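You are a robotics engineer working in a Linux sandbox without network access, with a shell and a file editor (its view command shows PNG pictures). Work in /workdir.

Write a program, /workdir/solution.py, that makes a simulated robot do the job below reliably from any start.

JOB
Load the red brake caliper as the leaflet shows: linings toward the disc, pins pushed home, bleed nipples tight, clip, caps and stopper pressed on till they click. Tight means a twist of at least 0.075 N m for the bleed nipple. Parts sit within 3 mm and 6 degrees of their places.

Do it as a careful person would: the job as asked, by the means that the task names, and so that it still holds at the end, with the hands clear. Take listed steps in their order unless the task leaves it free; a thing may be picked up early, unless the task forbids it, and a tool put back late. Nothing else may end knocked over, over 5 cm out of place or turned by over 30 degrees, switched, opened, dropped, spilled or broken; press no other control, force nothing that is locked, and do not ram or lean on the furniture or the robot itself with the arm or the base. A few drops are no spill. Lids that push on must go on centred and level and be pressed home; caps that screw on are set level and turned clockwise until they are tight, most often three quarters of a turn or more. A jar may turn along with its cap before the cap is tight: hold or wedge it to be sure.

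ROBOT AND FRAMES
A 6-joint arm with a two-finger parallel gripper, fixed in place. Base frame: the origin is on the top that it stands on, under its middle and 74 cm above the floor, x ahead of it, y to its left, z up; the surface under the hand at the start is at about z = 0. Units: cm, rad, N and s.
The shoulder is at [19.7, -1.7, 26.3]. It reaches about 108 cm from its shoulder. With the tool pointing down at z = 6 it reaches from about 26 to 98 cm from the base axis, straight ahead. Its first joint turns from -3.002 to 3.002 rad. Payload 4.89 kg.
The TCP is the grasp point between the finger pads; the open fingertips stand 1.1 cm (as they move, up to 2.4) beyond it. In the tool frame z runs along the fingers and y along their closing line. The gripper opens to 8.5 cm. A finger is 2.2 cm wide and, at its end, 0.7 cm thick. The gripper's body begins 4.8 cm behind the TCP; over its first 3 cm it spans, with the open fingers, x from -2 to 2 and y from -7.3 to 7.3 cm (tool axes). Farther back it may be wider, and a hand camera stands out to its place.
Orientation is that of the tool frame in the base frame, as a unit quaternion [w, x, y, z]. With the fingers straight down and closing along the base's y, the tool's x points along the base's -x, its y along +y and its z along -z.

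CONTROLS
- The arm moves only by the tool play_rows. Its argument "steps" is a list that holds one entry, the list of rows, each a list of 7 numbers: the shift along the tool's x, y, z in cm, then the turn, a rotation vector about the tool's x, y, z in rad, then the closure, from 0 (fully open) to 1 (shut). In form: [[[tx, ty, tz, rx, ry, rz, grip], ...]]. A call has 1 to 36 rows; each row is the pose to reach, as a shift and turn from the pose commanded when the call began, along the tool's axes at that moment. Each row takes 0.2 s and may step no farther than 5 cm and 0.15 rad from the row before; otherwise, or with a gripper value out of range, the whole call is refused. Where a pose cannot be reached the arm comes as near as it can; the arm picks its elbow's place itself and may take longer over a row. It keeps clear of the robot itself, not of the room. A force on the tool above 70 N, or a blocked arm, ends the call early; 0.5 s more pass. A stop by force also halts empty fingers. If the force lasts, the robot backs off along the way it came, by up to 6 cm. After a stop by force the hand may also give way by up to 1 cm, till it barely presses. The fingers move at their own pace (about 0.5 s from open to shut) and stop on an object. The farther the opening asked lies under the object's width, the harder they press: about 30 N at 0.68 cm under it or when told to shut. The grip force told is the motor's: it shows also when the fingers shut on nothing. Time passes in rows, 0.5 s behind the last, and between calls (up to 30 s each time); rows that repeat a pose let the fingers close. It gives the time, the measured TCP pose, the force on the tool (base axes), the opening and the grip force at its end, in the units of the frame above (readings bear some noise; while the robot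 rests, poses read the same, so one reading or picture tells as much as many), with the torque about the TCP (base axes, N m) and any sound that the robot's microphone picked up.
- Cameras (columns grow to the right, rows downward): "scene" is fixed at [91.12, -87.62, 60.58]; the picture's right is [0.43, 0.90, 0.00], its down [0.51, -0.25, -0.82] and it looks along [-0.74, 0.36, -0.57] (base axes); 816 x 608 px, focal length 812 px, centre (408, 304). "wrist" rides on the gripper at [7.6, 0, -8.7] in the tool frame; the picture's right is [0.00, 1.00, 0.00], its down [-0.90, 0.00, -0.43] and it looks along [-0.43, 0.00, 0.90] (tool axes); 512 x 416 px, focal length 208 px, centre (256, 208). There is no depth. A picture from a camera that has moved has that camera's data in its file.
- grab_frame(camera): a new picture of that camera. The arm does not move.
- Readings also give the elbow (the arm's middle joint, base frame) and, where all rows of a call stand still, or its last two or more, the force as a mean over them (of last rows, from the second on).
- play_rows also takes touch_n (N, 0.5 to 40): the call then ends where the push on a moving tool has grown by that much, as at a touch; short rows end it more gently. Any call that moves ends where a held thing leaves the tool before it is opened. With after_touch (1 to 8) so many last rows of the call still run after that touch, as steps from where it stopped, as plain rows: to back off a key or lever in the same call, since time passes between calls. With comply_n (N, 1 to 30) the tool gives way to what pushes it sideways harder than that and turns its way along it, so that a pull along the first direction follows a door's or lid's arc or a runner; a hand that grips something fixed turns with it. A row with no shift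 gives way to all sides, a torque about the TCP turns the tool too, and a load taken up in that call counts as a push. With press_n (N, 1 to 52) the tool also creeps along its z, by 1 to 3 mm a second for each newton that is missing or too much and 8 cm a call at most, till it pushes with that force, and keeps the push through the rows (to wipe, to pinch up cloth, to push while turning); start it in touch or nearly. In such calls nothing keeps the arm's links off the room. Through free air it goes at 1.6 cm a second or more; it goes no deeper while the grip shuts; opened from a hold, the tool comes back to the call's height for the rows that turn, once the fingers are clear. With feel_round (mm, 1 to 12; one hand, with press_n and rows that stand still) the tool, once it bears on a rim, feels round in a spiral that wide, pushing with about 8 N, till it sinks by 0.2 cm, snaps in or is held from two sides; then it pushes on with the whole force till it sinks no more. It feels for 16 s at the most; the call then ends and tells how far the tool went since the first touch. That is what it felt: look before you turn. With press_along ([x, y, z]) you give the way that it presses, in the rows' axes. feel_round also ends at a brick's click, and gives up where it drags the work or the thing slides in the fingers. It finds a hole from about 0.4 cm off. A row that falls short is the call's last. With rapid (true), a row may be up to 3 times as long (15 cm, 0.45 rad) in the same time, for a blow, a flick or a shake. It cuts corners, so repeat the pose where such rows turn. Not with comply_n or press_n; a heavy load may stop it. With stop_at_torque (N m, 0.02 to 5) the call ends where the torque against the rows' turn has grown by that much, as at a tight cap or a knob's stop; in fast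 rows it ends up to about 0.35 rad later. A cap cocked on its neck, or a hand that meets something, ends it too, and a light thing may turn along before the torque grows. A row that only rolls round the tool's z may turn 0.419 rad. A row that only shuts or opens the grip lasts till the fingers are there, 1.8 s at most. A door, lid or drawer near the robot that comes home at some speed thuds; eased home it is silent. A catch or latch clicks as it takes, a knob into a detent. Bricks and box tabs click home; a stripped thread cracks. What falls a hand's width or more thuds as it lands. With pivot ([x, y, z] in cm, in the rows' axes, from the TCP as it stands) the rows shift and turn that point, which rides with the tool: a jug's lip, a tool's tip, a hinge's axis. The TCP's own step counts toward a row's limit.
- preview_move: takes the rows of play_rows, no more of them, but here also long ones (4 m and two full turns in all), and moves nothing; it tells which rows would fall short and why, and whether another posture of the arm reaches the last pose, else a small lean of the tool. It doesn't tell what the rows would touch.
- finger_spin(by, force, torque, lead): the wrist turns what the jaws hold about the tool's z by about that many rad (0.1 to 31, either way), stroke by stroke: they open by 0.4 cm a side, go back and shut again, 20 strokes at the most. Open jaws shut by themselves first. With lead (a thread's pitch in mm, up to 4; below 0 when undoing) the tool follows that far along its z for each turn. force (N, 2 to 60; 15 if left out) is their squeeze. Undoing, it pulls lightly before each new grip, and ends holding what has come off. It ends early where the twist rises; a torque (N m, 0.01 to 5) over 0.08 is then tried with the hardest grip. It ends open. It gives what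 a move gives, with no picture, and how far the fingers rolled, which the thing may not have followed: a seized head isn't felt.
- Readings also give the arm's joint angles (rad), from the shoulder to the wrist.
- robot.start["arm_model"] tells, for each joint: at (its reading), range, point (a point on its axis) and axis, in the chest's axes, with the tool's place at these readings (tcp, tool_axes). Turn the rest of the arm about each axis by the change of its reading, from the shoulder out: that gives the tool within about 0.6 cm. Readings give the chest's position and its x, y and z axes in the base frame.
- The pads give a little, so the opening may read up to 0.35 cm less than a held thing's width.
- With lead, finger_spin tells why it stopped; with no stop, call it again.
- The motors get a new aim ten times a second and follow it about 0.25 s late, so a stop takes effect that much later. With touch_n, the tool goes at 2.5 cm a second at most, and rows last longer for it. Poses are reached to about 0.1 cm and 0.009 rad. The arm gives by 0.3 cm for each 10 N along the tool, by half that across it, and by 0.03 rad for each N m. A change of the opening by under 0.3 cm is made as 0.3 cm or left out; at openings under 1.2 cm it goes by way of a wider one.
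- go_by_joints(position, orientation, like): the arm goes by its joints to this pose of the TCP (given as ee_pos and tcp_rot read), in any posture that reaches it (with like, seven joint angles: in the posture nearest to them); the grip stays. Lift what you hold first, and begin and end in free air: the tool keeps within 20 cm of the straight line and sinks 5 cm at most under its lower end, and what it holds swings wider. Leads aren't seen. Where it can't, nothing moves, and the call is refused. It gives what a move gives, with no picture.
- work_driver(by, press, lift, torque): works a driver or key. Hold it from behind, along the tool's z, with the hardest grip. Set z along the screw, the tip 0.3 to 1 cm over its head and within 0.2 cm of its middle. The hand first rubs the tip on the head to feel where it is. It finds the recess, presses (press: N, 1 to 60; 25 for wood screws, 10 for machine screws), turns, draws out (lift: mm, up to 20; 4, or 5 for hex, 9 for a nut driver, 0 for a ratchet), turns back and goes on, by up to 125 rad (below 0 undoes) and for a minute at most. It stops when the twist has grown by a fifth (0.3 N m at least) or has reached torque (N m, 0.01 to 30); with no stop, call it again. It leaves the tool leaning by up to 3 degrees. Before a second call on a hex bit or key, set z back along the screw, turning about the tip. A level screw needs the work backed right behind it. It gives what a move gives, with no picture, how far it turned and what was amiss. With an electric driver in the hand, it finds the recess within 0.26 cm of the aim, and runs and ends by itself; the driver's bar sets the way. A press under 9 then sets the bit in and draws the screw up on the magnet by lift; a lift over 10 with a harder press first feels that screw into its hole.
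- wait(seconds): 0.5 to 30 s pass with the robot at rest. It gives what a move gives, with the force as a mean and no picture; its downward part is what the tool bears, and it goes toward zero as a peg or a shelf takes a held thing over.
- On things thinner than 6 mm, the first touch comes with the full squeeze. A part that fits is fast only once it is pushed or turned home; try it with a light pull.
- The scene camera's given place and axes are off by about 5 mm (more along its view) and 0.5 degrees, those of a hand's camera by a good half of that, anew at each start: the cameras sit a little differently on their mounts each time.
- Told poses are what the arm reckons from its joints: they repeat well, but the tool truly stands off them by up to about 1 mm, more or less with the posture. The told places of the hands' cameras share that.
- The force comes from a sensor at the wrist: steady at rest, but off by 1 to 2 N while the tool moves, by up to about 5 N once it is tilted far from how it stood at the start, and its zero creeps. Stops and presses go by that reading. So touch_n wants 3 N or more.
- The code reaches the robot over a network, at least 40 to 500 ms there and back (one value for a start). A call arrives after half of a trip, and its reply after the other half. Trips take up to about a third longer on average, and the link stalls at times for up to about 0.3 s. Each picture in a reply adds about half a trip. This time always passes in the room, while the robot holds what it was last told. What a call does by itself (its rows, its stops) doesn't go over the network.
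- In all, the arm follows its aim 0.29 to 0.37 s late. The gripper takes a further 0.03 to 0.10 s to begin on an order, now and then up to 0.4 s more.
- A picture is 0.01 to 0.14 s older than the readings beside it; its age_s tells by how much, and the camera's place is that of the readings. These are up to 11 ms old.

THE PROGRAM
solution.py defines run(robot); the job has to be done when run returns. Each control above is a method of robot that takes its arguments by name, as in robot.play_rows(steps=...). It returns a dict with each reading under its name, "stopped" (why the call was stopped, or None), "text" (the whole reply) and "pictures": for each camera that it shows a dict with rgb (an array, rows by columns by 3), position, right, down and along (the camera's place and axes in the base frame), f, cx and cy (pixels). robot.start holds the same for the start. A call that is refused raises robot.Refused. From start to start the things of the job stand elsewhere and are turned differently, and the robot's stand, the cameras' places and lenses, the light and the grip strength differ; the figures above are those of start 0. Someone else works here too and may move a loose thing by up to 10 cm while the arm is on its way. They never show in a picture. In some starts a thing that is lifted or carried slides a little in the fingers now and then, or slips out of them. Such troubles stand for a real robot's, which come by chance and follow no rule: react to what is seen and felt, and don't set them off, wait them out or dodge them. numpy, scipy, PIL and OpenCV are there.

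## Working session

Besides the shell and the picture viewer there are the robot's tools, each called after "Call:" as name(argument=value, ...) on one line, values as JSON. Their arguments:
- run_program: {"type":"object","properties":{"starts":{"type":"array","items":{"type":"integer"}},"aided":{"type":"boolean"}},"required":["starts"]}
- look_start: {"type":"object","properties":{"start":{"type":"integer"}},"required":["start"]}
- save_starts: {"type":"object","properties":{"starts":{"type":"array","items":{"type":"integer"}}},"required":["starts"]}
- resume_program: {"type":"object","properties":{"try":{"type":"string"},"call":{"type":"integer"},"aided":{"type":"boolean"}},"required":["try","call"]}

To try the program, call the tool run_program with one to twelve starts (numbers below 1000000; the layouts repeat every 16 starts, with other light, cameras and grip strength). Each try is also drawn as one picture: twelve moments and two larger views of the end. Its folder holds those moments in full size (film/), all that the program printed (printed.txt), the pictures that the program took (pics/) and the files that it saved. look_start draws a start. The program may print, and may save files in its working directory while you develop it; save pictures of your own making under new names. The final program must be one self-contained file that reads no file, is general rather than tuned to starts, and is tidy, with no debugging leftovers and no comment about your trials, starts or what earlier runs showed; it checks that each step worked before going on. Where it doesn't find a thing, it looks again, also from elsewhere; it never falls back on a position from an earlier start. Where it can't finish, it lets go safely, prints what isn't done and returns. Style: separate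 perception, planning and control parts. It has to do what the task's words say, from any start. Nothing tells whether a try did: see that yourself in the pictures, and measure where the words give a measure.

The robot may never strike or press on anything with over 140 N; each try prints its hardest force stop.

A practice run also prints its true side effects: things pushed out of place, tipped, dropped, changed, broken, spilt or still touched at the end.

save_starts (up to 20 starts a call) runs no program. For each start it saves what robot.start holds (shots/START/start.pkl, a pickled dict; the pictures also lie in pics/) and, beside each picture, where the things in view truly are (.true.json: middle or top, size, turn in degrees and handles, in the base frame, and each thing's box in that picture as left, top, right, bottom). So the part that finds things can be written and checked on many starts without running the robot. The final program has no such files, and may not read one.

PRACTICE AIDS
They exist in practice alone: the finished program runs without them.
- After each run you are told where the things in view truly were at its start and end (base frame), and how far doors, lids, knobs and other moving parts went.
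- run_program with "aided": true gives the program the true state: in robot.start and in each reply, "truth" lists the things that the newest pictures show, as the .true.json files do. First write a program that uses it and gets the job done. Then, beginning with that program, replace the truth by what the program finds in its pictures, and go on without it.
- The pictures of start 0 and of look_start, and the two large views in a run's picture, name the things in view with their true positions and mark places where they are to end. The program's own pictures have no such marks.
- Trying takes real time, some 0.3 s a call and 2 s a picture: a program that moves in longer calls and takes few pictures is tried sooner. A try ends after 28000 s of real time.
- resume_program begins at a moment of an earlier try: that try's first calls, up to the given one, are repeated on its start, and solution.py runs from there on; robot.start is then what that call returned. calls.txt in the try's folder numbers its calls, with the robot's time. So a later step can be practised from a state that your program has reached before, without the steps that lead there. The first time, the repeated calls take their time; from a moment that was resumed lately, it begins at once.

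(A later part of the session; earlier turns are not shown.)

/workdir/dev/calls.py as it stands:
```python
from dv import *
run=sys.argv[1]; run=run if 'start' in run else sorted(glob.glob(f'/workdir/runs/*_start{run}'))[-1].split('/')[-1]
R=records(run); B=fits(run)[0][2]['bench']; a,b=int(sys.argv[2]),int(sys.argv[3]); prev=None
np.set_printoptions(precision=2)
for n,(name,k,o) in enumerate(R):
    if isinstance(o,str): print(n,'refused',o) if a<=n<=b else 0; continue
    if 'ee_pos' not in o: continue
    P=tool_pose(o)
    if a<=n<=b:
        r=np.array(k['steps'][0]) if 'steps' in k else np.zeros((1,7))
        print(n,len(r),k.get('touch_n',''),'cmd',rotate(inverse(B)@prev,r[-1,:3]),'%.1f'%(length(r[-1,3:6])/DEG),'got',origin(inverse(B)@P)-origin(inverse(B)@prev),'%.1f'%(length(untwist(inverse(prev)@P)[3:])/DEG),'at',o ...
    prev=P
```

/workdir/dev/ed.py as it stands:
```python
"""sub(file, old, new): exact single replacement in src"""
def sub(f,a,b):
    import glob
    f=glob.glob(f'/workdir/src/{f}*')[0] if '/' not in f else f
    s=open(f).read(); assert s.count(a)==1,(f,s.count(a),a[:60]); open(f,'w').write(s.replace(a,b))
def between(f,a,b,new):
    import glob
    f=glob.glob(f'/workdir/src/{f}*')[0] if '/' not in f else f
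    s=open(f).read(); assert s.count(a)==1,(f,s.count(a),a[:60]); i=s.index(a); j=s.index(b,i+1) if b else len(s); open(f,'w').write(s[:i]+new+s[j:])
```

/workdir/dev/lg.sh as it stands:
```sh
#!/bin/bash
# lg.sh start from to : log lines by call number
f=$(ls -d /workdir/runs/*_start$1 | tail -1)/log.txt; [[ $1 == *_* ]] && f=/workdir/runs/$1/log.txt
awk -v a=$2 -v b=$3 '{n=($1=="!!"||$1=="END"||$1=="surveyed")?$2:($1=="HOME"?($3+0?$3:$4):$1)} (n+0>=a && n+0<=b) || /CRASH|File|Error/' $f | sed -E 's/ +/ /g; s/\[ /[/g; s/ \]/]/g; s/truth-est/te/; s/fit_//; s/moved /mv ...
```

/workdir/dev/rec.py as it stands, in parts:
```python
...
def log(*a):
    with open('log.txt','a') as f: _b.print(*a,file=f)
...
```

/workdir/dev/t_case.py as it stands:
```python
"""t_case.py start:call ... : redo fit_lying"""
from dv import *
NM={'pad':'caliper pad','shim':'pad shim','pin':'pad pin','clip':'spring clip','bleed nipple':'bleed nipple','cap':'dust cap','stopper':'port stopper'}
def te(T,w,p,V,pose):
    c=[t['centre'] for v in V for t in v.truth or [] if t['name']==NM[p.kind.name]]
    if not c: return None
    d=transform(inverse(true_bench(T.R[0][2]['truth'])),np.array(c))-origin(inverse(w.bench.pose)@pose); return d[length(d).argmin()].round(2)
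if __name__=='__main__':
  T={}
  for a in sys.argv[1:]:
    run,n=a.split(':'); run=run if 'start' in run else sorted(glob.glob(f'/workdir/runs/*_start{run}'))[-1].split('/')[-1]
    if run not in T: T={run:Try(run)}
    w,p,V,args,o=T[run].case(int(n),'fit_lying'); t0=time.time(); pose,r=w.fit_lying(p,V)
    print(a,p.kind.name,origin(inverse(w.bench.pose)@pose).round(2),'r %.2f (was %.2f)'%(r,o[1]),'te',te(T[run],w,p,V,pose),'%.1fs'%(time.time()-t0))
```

Call:
run_program(starts=[0,1,2,3,4,6,7,8], aided=true)

```text
start 0: the program ran to its end; ended at 1866 s after 896 calls; force stops 0; side effects: none; picture: runs/020_start0/film.png
truly, at the start (base frame, cm): caliper pad middle [45.2, -75.8, 4.0], turned 135.0 degrees; pad shim middle [38.2, -82.7, 4.6], turned 135.0 degrees; pad pin middle [11.5, -57.0, 2.3], turned 135.0 degrees; caliper pad middle [41.8, -79.1, 4.0], turned 135.0 degrees; pad shim middle [35.3, -85.7, 4.6], turned 135.0 degrees; pad pin middle [14.0, -59.5, 2.3], turned 135.0 degrees; spring clip middle [10.3, -40.4, 0.9], turned -180.0 degrees; bleed nipple middle [14.5, -43.9, 0.7], turned -171.0 degrees; bleed nipple middle [4.9, -47.2, 0.7], turned 9.0 degrees; dust cap middle [28.8, -55.9, 1.4], turned 43.0 degrees; dust cap middle [17.0, -73.7, 0.8], turned -71.0 degrees; port stopper middle [13.6, -69.9, 0.9], turned -40.0 degrees; caliper leaflet middle [0.3, -79.7, 13.3], turned 133.0 degrees; thick washer middle [-0.5, -38.5, 2.0], turned 135.0 degrees; base gasket middle [-6.7, -43.3, 1.9], turned 135.0 degrees; thick washer middle [-3.0, -36.0, 2.0], turned 135.0 degrees
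truly, at the end (base frame, cm): caliper pad middle [30.1, -64.6, 5.2], turned -45.0 degrees; pad shim middle [30.9, -64.0, 5.8], turned 135.0 degrees; pad pin middle [27.7, -63.6, 7.6], turned -45.0 degrees; caliper pad middle [28.2, -66.5, 5.2], turned 135.0 degrees; pad shim middle [27.5, -67.2, 5.8], turned 135.0 degrees; pad pin middle [31.2, -67.0, 7.6], turned 135.0 degrees; spring clip middle [29.2, -65.6, 8.3], turned 135.0 degrees; bleed nipple middle [27.9, -59.1, 7.8], turned 100.0 degrees; bleed nipple middle [22.7, -64.3, 7.8], turned 20.0 degrees; dust cap middle [27.9, -59.1, 9.1], turned -173.0 degrees; dust cap middle [22.7, -64.3, 9.1], turned -36.0 degrees; port stopper middle [35.7, -66.9, 7.5], turned 58.0 degrees; caliper leaflet middle [0.3, -79.7, 13.3], turned 133.0 degrees; lead boot middle [69.2, -99.0, 1.0], turned 44.0 degrees; lead boot middle [67.2, -102.1, 1.0], turned 44.0 degrees; lead boot middle [72.7, -97.2, 1.0], turned 44.0 degrees

start 1: the program ran to its end; ended at 1685 s after 814 calls; force stops 0; side effects: none; picture: runs/020_start1/film.png
truly, at the start (base frame, cm): caliper pad middle [21.7, 85.5, 4.0], turned -90.0 degrees; pad shim middle [31.5, 85.5, 4.6], turned -90.0 degrees; pad pin middle [32.2, 48.4, 2.3], turned -90.0 degrees; caliper pad middle [26.5, 85.5, 4.0], turned -90.0 degrees; pad shim middle [35.7, 85.5, 4.6], turned -90.0 degrees; pad pin middle [32.2, 52.0, 2.3], turned -90.0 degrees; spring clip middle [13.3, 50.6, 0.9], turned -117.0 degrees; bleed nipple middle [23.2, 55.5, 0.8], turned -13.0 degrees; bleed nipple middle [23.2, 39.6, 0.7], turned -147.0 degrees; dust cap middle [30.3, 36.5, 0.8], turned 171.0 degrees; dust cap middle [19.4, 78.6, 0.8], turned -58.0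 degrees; port stopper middle [25.0, 77.7, 0.9], turned -96.0 degrees; base gasket middle [35.4, 25.9, 1.9], turned -90.0 degrees; head gasket middle [35.4, 17.1, 1.9], turned -90.0 degrees; thick washer middle [27.6, 23.3, 2.0], turned -90.0 degrees; thick washer middle [27.6, 26.9, 2.0], turned -90.0 degrees
truly, at the end (base frame, cm): caliper pad middle [24.4, 67.0, 5.2], turned 90.0 degrees; pad shim middle [23.5, 67.1, 5.8], turned -90.0 degrees; pad pin middle [25.4, 64.6, 7.6], turned -90.0 degrees; caliper pad middle [27.2, 67.0, 5.2], turned -90.0 degrees; pad shim middle [28.1, 66.9, 5.8], turned 90.0 degrees; pad pin middle [25.4, 69.4, 7.6], turned -90.0 degrees; spring clip middle [25.8, 67.0, 8.3], turned 90.0 degrees; bleed nipple middle [29.5, 61.5, 7.8], turned 89.0 degrees; bleed nipple middle [22.1, 61.5, 7.8], turned -121.0 degrees; dust cap middle [29.5, 61.5, 9.1], turned -157.0 degrees; dust cap middle [25.9, 63.0, 6.8], turned -48.0 degrees; port stopper middle [25.0, 77.7, 0.9], turned -96.0 degrees; thick washer middle [27.6, 26.9, 2.0], turned -90.0 degrees; dowel sleeve middle [23.0, 23.3, 1.6], turned -90.0 degrees; thick washer middle [27.6, 23.3, 2.0], turned -90.0 degrees; base gasket middle [35.4, 25.9, 1.9], turned -90.0 degrees

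start 2: the program ran to its end; ended at 1570 s after 776 calls; force stops 0; side effects: none; picture: runs/020_start2/film.png
truly, at the start (base frame, cm): caliper pad middle [21.7, 85.5, 4.0], turned -90.0 degrees; pad shim middle [31.5, 85.5, 4.6], turned -90.0 degrees; pad pin middle [32.2, 48.4, 2.3], turned -90.0 degrees; caliper pad middle [26.5, 85.5, 4.0], turned -90.0 degrees; pad shim middle [35.7, 85.5, 4.6], turned -90.0 degrees; pad pin middle [32.2, 52.0, 2.3], turned -90.0 degrees; spring clip middle [36.7, 70.0, 0.9], turned 106.0 degrees; bleed nipple middle [39.1, 42.7, 0.7], turned -144.0 degrees; bleed nipple middle [40.0, 61.5, 0.7], turned 144.0 degrees; dust cap middle [34.1, 37.5, 0.8], turned 52.0 degrees; dust cap middle [11.7, 42.8, 0.8], turned -33.0 degrees; port stopper middle [17.2, 51.4, 0.9], turned 65.0 degrees
truly, at the end (base frame, cm): caliper pad middle [24.4, 67.0, 5.2], turned 90.0 degrees; pad shim middle [23.5, 66.9, 5.8], turned -90.0 degrees; pad pin middle [25.3, 64.6, 7.6], turned -90.0 degrees; caliper pad middle [27.2, 67.0, 5.2], turned -90.0 degrees; pad shim middle [28.1, 67.1, 5.8], turned 90.0 degrees; pad pin middle [25.3, 69.4, 7.6], turned -90.0 degrees; spring clip middle [25.8, 67.0, 8.3], turned 90.0 degrees; bleed nipple middle [29.5, 61.5, 7.8], turned 105.0 degrees; bleed nipple middle [22.1, 61.5, 8.1], turned -177.0 degrees; dust cap middle [34.1, 37.5, 0.8], turned 52.0 degrees; dust cap middle [11.7, 42.8, 0.8], turned -33.0 degrees; port stopper middle [17.2, 51.4, 0.9], turned 65.0 degrees; caliper leaflet middle [54.9, 70.1, 13.3], turned -94.0 degrees; thick washer middle [27.6, 26.9, 2.0], turned -90.0 degrees; base gasket middle [35.4, 25.9, 1.9], turned -90.0 degrees; dowel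 sleeve middle [23.0, 23.3, 1.6], turned -90.0 degrees

start 3: the program ran to its end; ended at 524 s after 377 calls; force stops 0; side effects: none; picture: runs/020_start3/film.png
truly, at the start (base frame, cm): caliper pad middle [21.7, 75.5, 4.0], turned -90.0 degrees; pad shim middle [31.5, 75.5, 4.6], turned -90.0 degrees; pad pin middle [32.2, 38.4, 2.3], turned -90.0 degrees; caliper pad middle [26.5, 75.5, 4.0], turned -90.0 degrees; pad shim middle [35.7, 75.5, 4.6], turned -90.0 degrees; pad pin middle [32.2, 42.0, 2.3], turned -90.0 degrees; spring clip middle [37.9, 32.0, 1.3], turned 136.0 degrees; bleed nipple middle [37.3, 53.9, 0.7], turned -94.0 degrees; bleed nipple middle [11.4, 50.5, 0.7], turned -1.0 degrees; dust cap middle [39.6, 59.5, 0.8], turned -144.0 degrees; dust cap middle [41.3, 50.8, 0.8], turned 80.0 degrees; port stopper middle [22.6, 26.4, 0.9], turned 6.0 degrees; thick washer middle [27.6, 16.9, 2.0], turned -90.0 degrees
truly, at the end (base frame, cm): caliper pad middle [24.2, 56.9, 5.2], turned 90.0 degrees; pad shim middle [27.5, 56.5, 8.6], turned 25.0 degrees; pad pin middle [32.2, 38.4, 2.3], turned -90.0 degrees; caliper pad middle [27.2, 57.1, 5.2], turned -91.0 degrees; pad shim middle [35.7, 75.5, 4.6], turned -90.0 degrees; pad pin middle [32.2, 42.0, 2.3], turned -90.0 degrees; spring clip middle [37.9, 32.0, 1.3], turned 136.0 degrees; bleed nipple middle [37.3, 53.9, 0.7], turned -94.0 degrees; bleed nipple middle [11.4, 50.5, 0.7], turned -1.0 degrees; dust cap middle [39.6, 59.5, 0.8], turned -144.0 degrees; dust cap middle [41.3, 50.8, 0.8], turned 80.0 degrees; port stopper middle [22.6, 26.4, 0.9], turned 6.0 degrees; thick washer middle [27.6, 16.9, 2.0], turned -90.0 degrees; base gasket middle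 [35.4, 15.9, 1.9], turned -90.0 degrees; caliper leaflet middle [55.5, 62.3, 13.3], turned -93.0 degrees; thick washer middle [27.6, 13.3, 2.0], turned -90.0 degrees

start 4: the program ran to its end; ended at 2882 s after 1441 calls; force stops 0; side effects: none; picture: runs/020_start4/film.png
truly, at the start (base frame, cm): caliper pad middle [21.7, 85.5, 4.0], turned -90.0 degrees; pad shim middle [31.5, 85.5, 4.6], turned -90.0 degrees; pad pin middle [32.2, 48.4, 2.3], turned -90.0 degrees; caliper pad middle [26.5, 85.5, 4.0], turned -90.0 degrees; pad shim middle [35.7, 85.5, 4.6], turned -90.0 degrees; pad pin middle [32.2, 52.0, 2.3], turned -90.0 degrees; spring clip middle [41.2, 62.3, 0.9], turned -126.0 degrees; bleed nipple middle [16.4, 49.3, 0.7], turned 99.0 degrees; bleed nipple middle [18.5, 41.4, 0.7], turned -91.0 degrees; dust cap middle [39.5, 35.8, 0.8], turned -96.0 degrees; dust cap middle [16.3, 64.4, 0.7], turned 87.0 degrees; port stopper middle [21.7, 41.4, 0.8], turned -84.0 degrees; base gasket middle [35.4, 25.9, 1.9], turned -90.0 degrees; thick washer middle [27.6, 26.9, 2.0], turned -90.0 degrees; thick washer middle [27.6, 23.3, 2.0], turned -90.0 degrees; thick washer middle [27.6, 19.7, 2.0], turned -90.0 degrees
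truly, at the end (base frame, cm): caliper pad middle [24.4, 67.1, 5.2], turned 90.0 degrees; pad shim middle [23.5, 67.1, 5.8], turned -90.0 degrees; pad pin middle [25.4, 64.6, 7.6], turned -90.0 degrees; caliper pad middle [27.2, 67.1, 5.2], turned -90.0 degrees; pad shim middle [28.1, 67.1, 5.8], turned -90.0 degrees; pad pin middle [25.4, 69.4, 7.6], turned -90.0 degrees; spring clip middle [25.8, 67.0, 8.3], turned 90.0 degrees; bleed nipple middle [29.5, 61.5, 7.8], turned 60.0 degrees; bleed nipple middle [22.1, 61.5, 7.8], turned -120.0 degrees; dust cap middle [22.1, 61.5, 9.1], turned 31.0 degrees; dust cap middle [29.5, 61.5, 9.1], turned -122.0 degrees; port stopper middle [22.1, 72.5, 7.5], turned 57.0 degrees; caliper leaflet middle [56.0, 62.7, 13.3], turned -89.0 degrees

start 6: the program ran to its end; ended at 1937 s after 1113 calls; force stops 0; side effects: none; picture: runs/020_start6/film.png
truly, at the start (base frame, cm): caliper pad middle [45.2, -68.7, 4.0], turned 135.0 degrees; pad shim middle [38.2, -75.7, 4.6], turned 135.0 degrees; pad pin middle [11.5, -49.9, 2.3], turned 135.0 degrees; caliper pad middle [41.8, -72.1, 4.0], turned 135.0 degrees; pad shim middle [35.3, -78.6, 4.6], turned 135.0 degrees; pad pin middle [14.0, -52.4, 2.3], turned 135.0 degrees; spring clip middle [25.4, -72.3, 0.9], turned 47.0 degrees; bleed nipple middle [36.4, -68.6, 0.7], turned -74.0 degrees; bleed nipple middle [8.4, -40.7, 0.7], turned -135.0 degrees; dust cap middle [19.0, -65.8, 0.8], turned -32.0 degrees; dust cap middle [-2.9, -49.2, 0.8], turned -138.0 degrees; port stopper middle [49.7, -58.2, 0.9], turned -43.0 degrees
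truly, at the end (base frame, cm): caliper pad middle [30.1, -57.6, 5.2], turned -45.0 degrees; pad shim middle [30.9, -56.9, 5.8], turned 135.0 degrees; pad pin middle [27.8, -56.6, 7.6], turned 135.0 degrees; caliper pad middle [28.3, -59.6, 5.2], turned 135.0 degrees; pad shim middle [27.6, -60.2, 5.8], turned -45.0 degrees; pad pin middle [31.1, -60.0, 7.6], turned 135.0 degrees; spring clip middle [29.2, -58.5, 8.3], turned -45.0 degrees; bleed nipple middle [27.9, -52.0, 7.8], turned 44.0 degrees; bleed nipple middle [22.7, -57.3, 7.8], turned 109.0 degrees; dust cap middle [22.7, -57.3, 9.1], turned 51.0 degrees; dust cap middle [27.9, -52.0, 9.1], turned 100.0 degrees; port stopper middle [35.7, -59.8, 7.5], turned -179.0 degrees; caliper leaflet middle [-1.2, -70.5, 13.3], turned 137.0 degrees; lead boot middle [69.2, -91.9, 1.0], turned 44.0 degrees; lead boot middle [67.1, -95.1, 1.0], turned 44.0 degrees; lead boot middle [74.3, -86.5, 1.0], turned 44.0 degrees

start 7: the program ran to its end; ended at 2917 s after 1707 calls; force stops 0; side effects: none; picture: runs/020_start7/film.png
truly, at the start (base frame, cm): caliper pad middle [45.1, -68.7, 4.0], turned 135.0 degrees; pad shim middle [38.2, -75.7, 4.6], turned 135.0 degrees; pad pin middle [11.5, -50.0, 2.3], turned 135.0 degrees; caliper pad middle [41.8, -72.1, 4.0], turned 135.0 degrees; pad shim middle [35.2, -78.6, 4.6], turned 135.0 degrees; pad pin middle [14.0, -52.4, 2.3], turned 135.0 degrees; spring clip middle [5.8, -42.7, 0.9], turned 3.0 degrees; bleed nipple middle [23.1, -49.6, 0.7], turned -78.0 degrees; bleed nipple middle [11.6, -32.2, 0.7], turned -84.0 degrees; dust cap middle [48.9, -52.1, 0.8], turned -32.0 degrees; dust cap middle [15.4, -62.4, 0.8], turned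 -107.0 degrees; port stopper middle [16.2, -68.4, 0.9], turned -38.0 degrees; caliper leaflet middle [13.9, -86.7, 13.3], turned 134.0 degrees; thick washer middle [-0.5, -31.5, 2.0], turned 135.0 degrees; base gasket middle [-6.7, -36.3, 1.9], turned 135.0 degrees; thick washer middle [-3.0, -28.9, 2.0], turned 135.0 degrees
truly, at the end (base frame, cm): caliper pad middle [30.1, -57.6, 5.3], turned -45.0 degrees; pad shim middle [30.8, -57.1, 5.9], turned -135.0 degrees; pad pin middle [11.5, -50.0, 2.3], turned 135.0 degrees; caliper pad middle [28.1, -59.4, 5.2], turned 135.0 degrees; pad shim middle [27.5, -60.1, 5.8], turned -45.0 degrees; pad pin middle [35.9, -55.3, 6.6], turned 123.0 degrees; spring clip middle [5.8, -42.7, 0.9], turned 3.0 degrees; bleed nipple middle [23.1, -49.6, 0.7], turned -78.0 degrees; bleed nipple middle [11.6, -32.2, 0.7], turned -84.0 degrees; dust cap middle [48.9, -52.1, 0.8], turned -32.0 degrees; dust cap middle [15.4, -62.4, 0.8], turned -107.0 degrees; port stopper middle [16.2, -68.4, 0.9], turned -38.0 degrees; caliper leaflet middle [13.9, -86.7, 13.3], turned 134.0 degrees

start 8: the program ran to its end; ended at 1574 s after 801 calls; force stops 0; side effects: none; picture: runs/020_start8/film.png
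truly, at the start (base frame, cm): caliper pad middle [21.7, 80.5, 4.0], turned -90.0 degrees; pad shim middle [31.5, 80.5, 4.6], turned -90.0 degrees; pad pin middle [32.2, 43.4, 2.3], turned -90.0 degrees; caliper pad middle [26.5, 80.5, 4.0], turned -90.0 degrees; pad shim middle [35.7, 80.5, 4.6], turned -90.0 degrees; pad pin middle [32.2, 47.0, 2.3], turned -90.0 degrees; spring clip middle [24.7, 31.6, 0.9], turned -122.0 degrees; bleed nipple middle [14.1, 37.1, 0.7], turned -55.0 degrees; bleed nipple middle [31.9, 72.7, 0.7], turned 133.0 degrees; dust cap middle [24.3, 38.4, 1.6], turned 133.0 degrees; dust cap middle [40.2, 48.7, 0.8], turned -140.0 degrees; port stopper middle [28.7, 53.2, 1.5], turned -28.0 degrees; caliper leaflet middle [56.4, 50.4, 13.3], turned -87.0 degrees
truly, at the end (base frame, cm): caliper pad middle [24.4, 62.1, 5.2], turned 90.0 degrees; pad shim middle [23.5, 62.0, 5.8], turned -90.0 degrees; pad pin middle [25.4, 59.6, 7.6], turned -90.0 degrees; caliper pad middle [27.2, 62.0, 5.2], turned -90.0 degrees; pad shim middle [28.1, 62.0, 5.8], turned -90.0 degrees; pad pin middle [25.4, 64.4, 7.6], turned -90.0 degrees; spring clip middle [25.8, 62.0, 8.3], turned -90.0 degrees; bleed nipple middle [22.1, 56.5, 7.8], turned -127.0 degrees; bleed nipple middle [29.5, 56.5, 7.8], turned -17.0 degrees; dust cap middle [22.1, 56.5, 9.1], turned -122.0 degrees; dust cap middle [29.5, 56.5, 9.1], turned 151.0 degrees; port stopper middle [-7.9, 72.9, 0.9], turned 142.0 degrees; lead boot middle [21.1, 113.9, 1.0], turned 179.0 degrees; lead boot middle [24.8, 114.7, 1.0], turned 179.0 degrees; lead boot middle [13.7, 113.7, 1.0], turned 179.0 degrees; lead boot middle [17.4, 115.1, 1.0], turned 179.0 degrees
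```

```bash
cd /workdir; cat > dev/sm.sh <<'E'
#!/bin/bash
# sm.sh NNN [width]: one line per start
for d in $(ls -d /workdir/runs/$1_start* | sort -t t -k4 -V); do echo "== ${d##*start}: $(grep -h '^!!\|^HOME\|^END\|^CRASH' $d/log.txt | sed -E 's/^HOME (bleed )?([a-z]{3})[a-z]* ([0-9]+).*/\U\2\E\3/; s/^!! ([0-9]+) [a-z ]*: /\1:/; s/it slipped out of the fingers/SLIP/; s/found no way to take it/noway/; s/it has been moved/moved/; s/the fingers //; s/ t=.*//' | cut -c1-40 | tr '\n' ' ' | cut -c1-${2:-600})"; done
E
chmod +x dev/sm.sh; dev/sm.sh 020
```

```text
== 0: PAD74 PAD112 138:SLIP SHI148 SHI185 PIN222 256:it is not in its seat PIN310 CLI369 422:found no place for it NIP521 NIP708 CAP741 CAP787 821:SLIP 835:missed it STO895 END 896 
== 1: PAD68 PAD106 132:SLIP SHI141 SHI177 PIN220 PIN257 268:moved CLI391 NIP554 567:missed it NIP616 CAP703 771:noway 777:noway 783:noway 789:noway 795:noway 801:noway 807:noway 813:noway !! 813 Stopped: could not fit the cap END 814 
== 2: PAD68 PAD107 137:SLIP SHI147 SHI186 PIN228 PIN265 CLI347 360:missed it 376:missed it NIP517 529:missed it !! 775 Stopped: could not fit the bleed  END 776 
== 3: PAD88 PAD131 297:found no place for it 310:it is not in its seat 334:noway 340:noway 346:noway 352:noway 358:noway 364:noway 370:noway 376:noway !! 376 Stopped: could not fit the shim END 377 
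== 4: 47:SLIP PAD85 PAD123 SHI335 SHI548 PIN586 PIN626 CLI663 NIP840 NIP888 987:found no place for it 1013:moved 1032:found no place for it CAP1114 CAP1257 1273:SLIP STO1440 END 1441 
== 6: PAD73 PAD116 144:SLIP SHI153 SHI192 PIN234 PIN271 CLI306 NIP493 NIP688 CAP838 CAP886 901:SLIP 1021:moved STO1112 END 1113 
== 7: PAD70 PAD108 115:noway SHI151 168:SLIP 177:the arm did not get to its place SHI215 1682:SLIP !! 1706 Stopped: could not fit the pin END 1707 
== 8: PAD71 PAD110 117:noway 142:SLIP SHI151 158:noway 179:SLIP SHI192 PIN229 PIN268 CLI320 335:SLIP NIP403 NIP471 CAP618 CAP691 !! 800 Stopped: could not fit the stoppe END 801 
```

```bash
cd /workdir; dev/lg.sh 0 124 148; python3 dev/calls.py 0 131 141 90| cut -c1-200; dev/lg.sh 0 240 275
```

```text
 127 HOLD te [0.07 0.01 -0.05] t0
 127 place [0. -2.27 5.9] gap 0.1 tilt 0 w0.19
 129 HOLD te [-0.02 -0.01 -0.08] t1
 138 poke raised it slipped out of the fingers
!! 138 shim: it slipped out of the fingers
 143 blocked 0.54 before [-0.01 -2.31 11.96] F[0.2 -0.1 0.6] w0.00
 147 press [-0.05 -2.2 11.94] clicks 0
 148 poke [0. -2.27 12.02] True gap 0.00
HOME shim 148 t=306 gap 0.00
131 1  cmd [-0. -0. -0.] 0.0 got [0. 0. 0.] 0.2 at [-0.05 -2.42 17.79] F [ 0.   0.4 -0.3] w 0.19  
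132 17 4 cmd [ 0.01  0.01 -2.5 ] 0.0 got [-0.    0.03 -2.51] 0.0 at [-0.05 -2.4  15.28] F [ 0.4  0.1 -0.6] w 0.19  
133 1  cmd [0.   0.14 0.  ] 0.0 got [-0.03  0.08 -0.01] 0.2 at [-0.08 -2.31 15.27] F [ 0.2 -0.4 -0.3] w 0.19  
134 30 4 cmd [ 0.01  0.   -4.4 ] 0.0 got [ 0.03 -0.   -4.38] 0.0 at [-0.05 -2.31 10.89] F [ 0.9  0.1 -0.2] w 0.19  
135 1  cmd [0. 0. 0.] 0.0 got [ 0.01  0.01 -0.  ] 0.6 at [-0.04 -2.31 10.89] F [0.7 0.1 0.3] w 1.29  
136 2 12 cmd [0.01 0.   0.7 ] 0.0 got [0.03 0.   0.71] 0.1 at [-0.01 -2.31 11.6 ] F [ 0.   0.3 -0.1] w 1.29  
137 1  cmd [0. 0. 0.] 0.0 got [-0.01  0.01  0.01] 0.0 at [-0.02 -2.3  11.61] F [ 0.1  0.5 -0.4] w 0.19  
138 21  cmd [0.03 0.01 3.29] 142.5 got [0.01 0.02 3.3 ] 41.6 at [-0.01 -2.28 14.91] F [ 0.6 -0.1  0. ] w 0.0 stopped in row 8: the held thing left the tool; the commanded pose is now the measured one 
139 16  cmd [ 0.01  0.01 -0.01] 108.6 got [ 0.    0.01 -0.03] 108.6 at [-0.01 -2.26 14.88] F [0.1 0.2 0.2] w 0.0  
140 5 5 cmd [ 0.01 -0.   -2.  ] 0.0 got [-0.04 -0.   -2.05] 0.2 at [-0.06 -2.26 12.83] F [0.2 0.4 0.2] w 0.0  
141 10 4 cmd [ 0.    0.   -1.48] 0.0 got [ 0.03  0.01 -0.88] 0.0 at [-0.03 -2.25 11.95] F [ 0.4 -0.2  0.8] w 0.0 stopped in row 9: the force on the tool changed by as much as was asked; the commanded 
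 241 held pin [2.38 -8.67 9.15] z [-0. -1. 0.] r=0.38 mv0.02 0deg te [0.01 0.72 -0.35] t89
 247 blocked 0.29 before [2.36 -5. 9.58] F[2. 3.8 6.9] w1.18
 256 poke raised it is not in its seat
!! 256 pin: it is not in its seat
 274 candidates pin [1.3 -1.6 8.4] 0.40
```

```bash
cd /workdir; ls; ls src dev runs; wc -l src/*.py
```

```text
build.sh
dev
pics
runs
shots
solution.py
src
start0
tmp
dev:
ba.py
calls.py
dv.py
e1.py
e2.py
e3.py
e4.py
e5.py
e6.py
e7.py
e8.py
ed.py
fake.py
lay.py
lg.sh
lib0.py
meas.py
mont.py
rec.py
rect.py
replay.py
sm.sh
t1.py
t_big.py
t_cal.py
t_case.py
t_col.py
t_find.py
t_hold.py
t_loc.py
t_mod.py
t_none.py
t_plan.py
t_scene.py
t_shim.py
t_track.py
t_v.py
texts.py
trace.py
vf.py

runs:
002_start1
003_start2
004_start2
005_start2
006_start18
006_start2
006_start3
006_start5
006_start6
006_start7
007_start3
008_start2
009_start3
010_start3
011_start32
011_start33
011_start34
011_start35
011_start36
011_start37
011_start38
011_start39
011_start40
011_start41
011_start42
011_start43
013_start41
013_start44
013_start45
013_start46
013_start47
013_start48
014_start41
014_start57
015_start41
015_start57
016_start32
016_start33
016_start37
016_start38
017_start2
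017_start3
017_start5
017_start7
018_start2
018_start3
018_start5
018_start7
019_start0
019_start1
019_start2
019_start3
019_start4
019_start6
019_start7
019_start8
020_start0
020_start1
020_start2
020_start3
020_start4
020_start6
020_start7
020_start8

src:
00_head.py
10_geometry.py
20_models.py
22_kinds.py
30_view.py
32_edges.py
34_parts.py
36_bench.py
38_world.py
40_plan.py
42_grips.py
50_hand.py
52_scout.py
54_job.py
   29 src/00_head.py
   75 src/10_geometry.py
  204 src/20_models.py
  142 src/22_kinds.py
  100 src/30_view.py
  105 src/32_edges.py
  268 src/34_parts.py
   65 src/36_bench.py
  128 src/38_world.py
  267 src/40_plan.py
  181 src/42_grips.py
  115 src/50_hand.py
  140 src/52_scout.py
  191 src/54_job.py
 2010 total
```

```bash
cd /workdir; cat src/54_job.py
```

```text
class Fitting:
    """The work of getting one part into its seat."""
    TRIES, TORQUE = 10, 0.18

    def __init__(self, scout, part):
        self.scout, self.hand, self.world = scout, scout.hand, scout.world
        self.part, self.kind, self.seat = part, part.kind, part.seat
        self.way, self.grasp = part.way, None

    def planner(self):
        return GripPlanner(self.scout.planner, self.world, self.part)

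    def carry_out(self):
        """Takes one step after the other with the part, till it is home.

        A part that is captive in the caliper is checked by touch, any other by sight as well.
        """
        part = self.part
        for _ in range(self.TRIES):
            try:
                if not (self.kind.captive and part.gap() < np.inf):
                    self.scout.locate(part)
                if part.gap() == np.inf:
                    self.transfer()
                elif part.fast and part.gap() < 0.3:
                    return
                else:
                    self.drive_home()
            except Lost:
                break
            except Trouble as trouble:
                print(f"{self.kind.name}: {trouble}")
                self.let_go()
        raise Trouble(f"could not fit the {self.kind.name}")

    def transfer(self):
        """Takes the part to its seat, or lays it down if it needs another grip."""
        planner, self.part.fast = self.planner(), False
        grasp = planner.grasp(self.part.pose, self.world.terrain())
        if grasp is None:
            raise Trouble("found no way to take it")
        self.take(grasp)
        if not self.deliver(planner, lambda: planner.place(grasp, planner.seats + planner.stages)):
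            self.scout.planner.shunned.append(grasp.tool)
            if not self.deliver(planner, lambda: planner.rest(grasp)):
                raise Trouble("found no place for it")
        self.let_go()

    def deliver(self, planner, choose):
        """Carries the part to the place chosen for its present hold. Tells whether it is there."""
        for _ in range(4):
            place = choose()
            if place is None:
                return False
            before = planner.way_in(place)[0] @ inverse(self.grasp.held)
            self.scout.travel(shift(0, 0, 1.5) @ before, planner.terrain,
                              Body(self.kind.shape, self.grasp.held))
            if self.check_hold() < 0.25:
                break
        return self.insert(planner, place)

    def take(self, grasp):
        hand, terrain = self.hand, self.world.terrain()
        lacking = 1 - self.scout.planner.headroom(terrain, grasp.tool[None], grasp.opening)[0]
        hand.set_opening(grasp.opening)
        self.scout.travel(shift(0, 0, max(lacking, 2)) @ grasp.tool, terrain)
        pose, rating = self.world.fit_in_place(self.part, [self.scout.view()], self.part.pose[None])
        if rating is not None and (rating < 0 or length(origin(pose - self.part.pose)) > 0.4):
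            raise Trouble("it has been moved")
        self.lower(grasp.tool)
        hand.set_opening(0)
        self.grasp = grasp
        if not max(grasp.width - 0.55, 0.08) < hand.opening < grasp.width + 0.35:
            self.scout.planner.shunned.append(grasp.tool)
            raise Trouble("the fingers missed it")
        grasp.held = shift(dot(origin(grasp.tool - hand.pose), hand.pose[:3, :3].T) * (1, 0, 1)
                           ) @ grasp.held
        if not hand.advance(shift(0, 0, 2.5) @ hand.aim, 12, 0.4):
            raise Trouble("it is stuck")
        self.check_hold()

    def lower(self, tool):
        """Lowers the empty hand to a pose beside the part."""
        hand = self.hand
        if hand.advance(shift(0, 0, 1.5) @ tool, 5, 0.4):
            if hand.advance(tool) or hand.pose[2, 3] < tool[2, 3] + 0.12:
                return
        self.scout.planner.shunned.append(tool)
        raise Trouble("the fingers met something")

    def check_hold(self):
        """Measures how the part sits in the fingers. Tells how far it has moved there."""
        hand, grasp, part = self.hand, self.grasp, self.part
        part.pose = before = hand.pose @ grasp.held
        if hand.opening < max(grasp.width - 0.55, 0.08):
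            raise Slipped("it is no longer in the fingers")
        if part.shape is SHIM:      # it stands edge-on to the wrist camera
            return 0
        views = [self.scout.view()] + [self.scout.side_view() for _ in range(self.kind.captive)]
        pose, _ = self.world.fit_held(part, views, hand.pose, grasp.width)
        if self.kind.turns > 2:
            roll = inverse(pose) @ before
            pose = pose @ turn(Z, np.arctan2(roll[1, 0], roll[0, 0]))
        part.pose, grasp.held = pose, inverse(hand.pose) @ pose
        return length(transform(pose, part.shape.corners)
                      - transform(before, part.shape.corners)).max()

    def insert(self, planner, place):
        """Feels the part into a place, as far as the fingers can take it. Tells whether it went."""
        hand, kind, way, clicks = self.hand, self.kind, place.way, self.hand.clicks
        before, *goals = planner.way_in(place) @ inverse(self.grasp.held)
        if not hand.advance(before, 5, 0.4):
            return False
        aside = np.zeros(3)
        for goal in goals:
            for aside in aside + planner.offsets(way):
                hand.glide(shift(aside - dot(origin(goal - hand.aim), way) * way) @ goal, 0.15)
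                free = hand.advance(shift(aside) @ goal, kind.nudge)
                if free or dot(origin(goals[-1] - hand.pose), way) < place.caught:
                    break
                hand.glide(shift(-0.25 * way) @ hand.aim)
            else:
                hand.advance(shift(aside) @ before, 12, 0.4)
                return False
        if kind.clicks and place.gap == 0 and tilt(hand.pose) < 20 * DEG:
            hand.press(way, kind.push)
        self.part.fast = hand.clicks > clicks
        return True

    def let_go(self):
        """Opens the fingers, if they hold the part, and lifts the hand clear."""
        hand, grasp = self.hand, self.grasp
        if grasp is not None:
            self.part.pose, self.grasp = hand.pose @ grasp.held, None
            hand.set_opening(float(np.clip(grasp.width + 0.5, 1.3, OPEN)))
        lacking = 2 - self.scout.planner.headroom(self.world.terrain(), hand.aim[None], OPEN)[0]
        clear = shift(0, 0, lacking) @ hand.aim
        for opening in (hand.asked, hand.asked + 0.6, hand.asked + 1.5, 0) if lacking > 0 else ():
            hand.set_opening(min(opening, OPEN))
            if hand.advance(clear, 12, 0.4):
                break

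    def drive_home(self):
        planner = self.planner()
        if self.kind.shape is NIPPLE:
            self.screw(planner.over(origin(self.seat) - 0.1 * Z, 2.6))
        else:
            self.poke(planner.poke())
        self.let_go()

    def poke(self, tool):
        """Pushes the part home with the shut fingers, and feels how far in it is."""
        hand, part, clicks = self.hand, self.part, self.hand.clicks
        before = shift(-(part.gap() + 0.8) * self.way) @ tool
        hand.set_opening(0)
        self.scout.travel(shift(0, 0, 2) @ before, self.world.terrain())
        if not hand.advance(before, 5, 0.4) and self.way[2] > -0.5:
            part.pose = shift(-1.5 * self.way) @ part.pose
            raise Trouble("the fingers met something")
        if hand.advance(shift(0.6 * self.way) @ tool) and hand.clicks == clicks:
            part.pose = None
            raise Trouble("it is not in its seat")
        gap = dot(origin(tool - hand.press(self.way, self.kind.push)), self.way)
        hand.glide(shift(-0.5 * self.way) @ hand.aim)
        part.pose = shift(-max(gap, 0) * self.way) @ self.seat
        part.fast = hand.clicks > clicks or gap < 0.15

    def screw(self, tool):
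        """Turns the nipple till it is tight, and till it stays so at a second try."""
        hand = self.hand
        hand.set_opening(2.6)
        self.scout.travel(shift(0, 0, 3.5) @ tool, self.world.terrain())
        self.lower(tool)
        for _ in range(8):
            tight, rolled = hand.spin(2 * np.pi, self.TORQUE)
            self.part.fast = tight and rolled < 0.5
            if self.part.fast:
                return
            hand.glide(rigid(hand.aim[:3, :3], origin(tool)))
        raise Trouble("it does not come tight")


def run(robot):
    scout = Scout(Hand(robot), Planner(robot.start))
    try:
        scout.survey()
        for part in scout.world.parts:
            Fitting(scout, part).carry_out()
    except Trouble as trouble:
        print(f"Stopped: {trouble}")
    scout.hand.glide(shift(0, 0, 6) @ scout.hand.aim)
```

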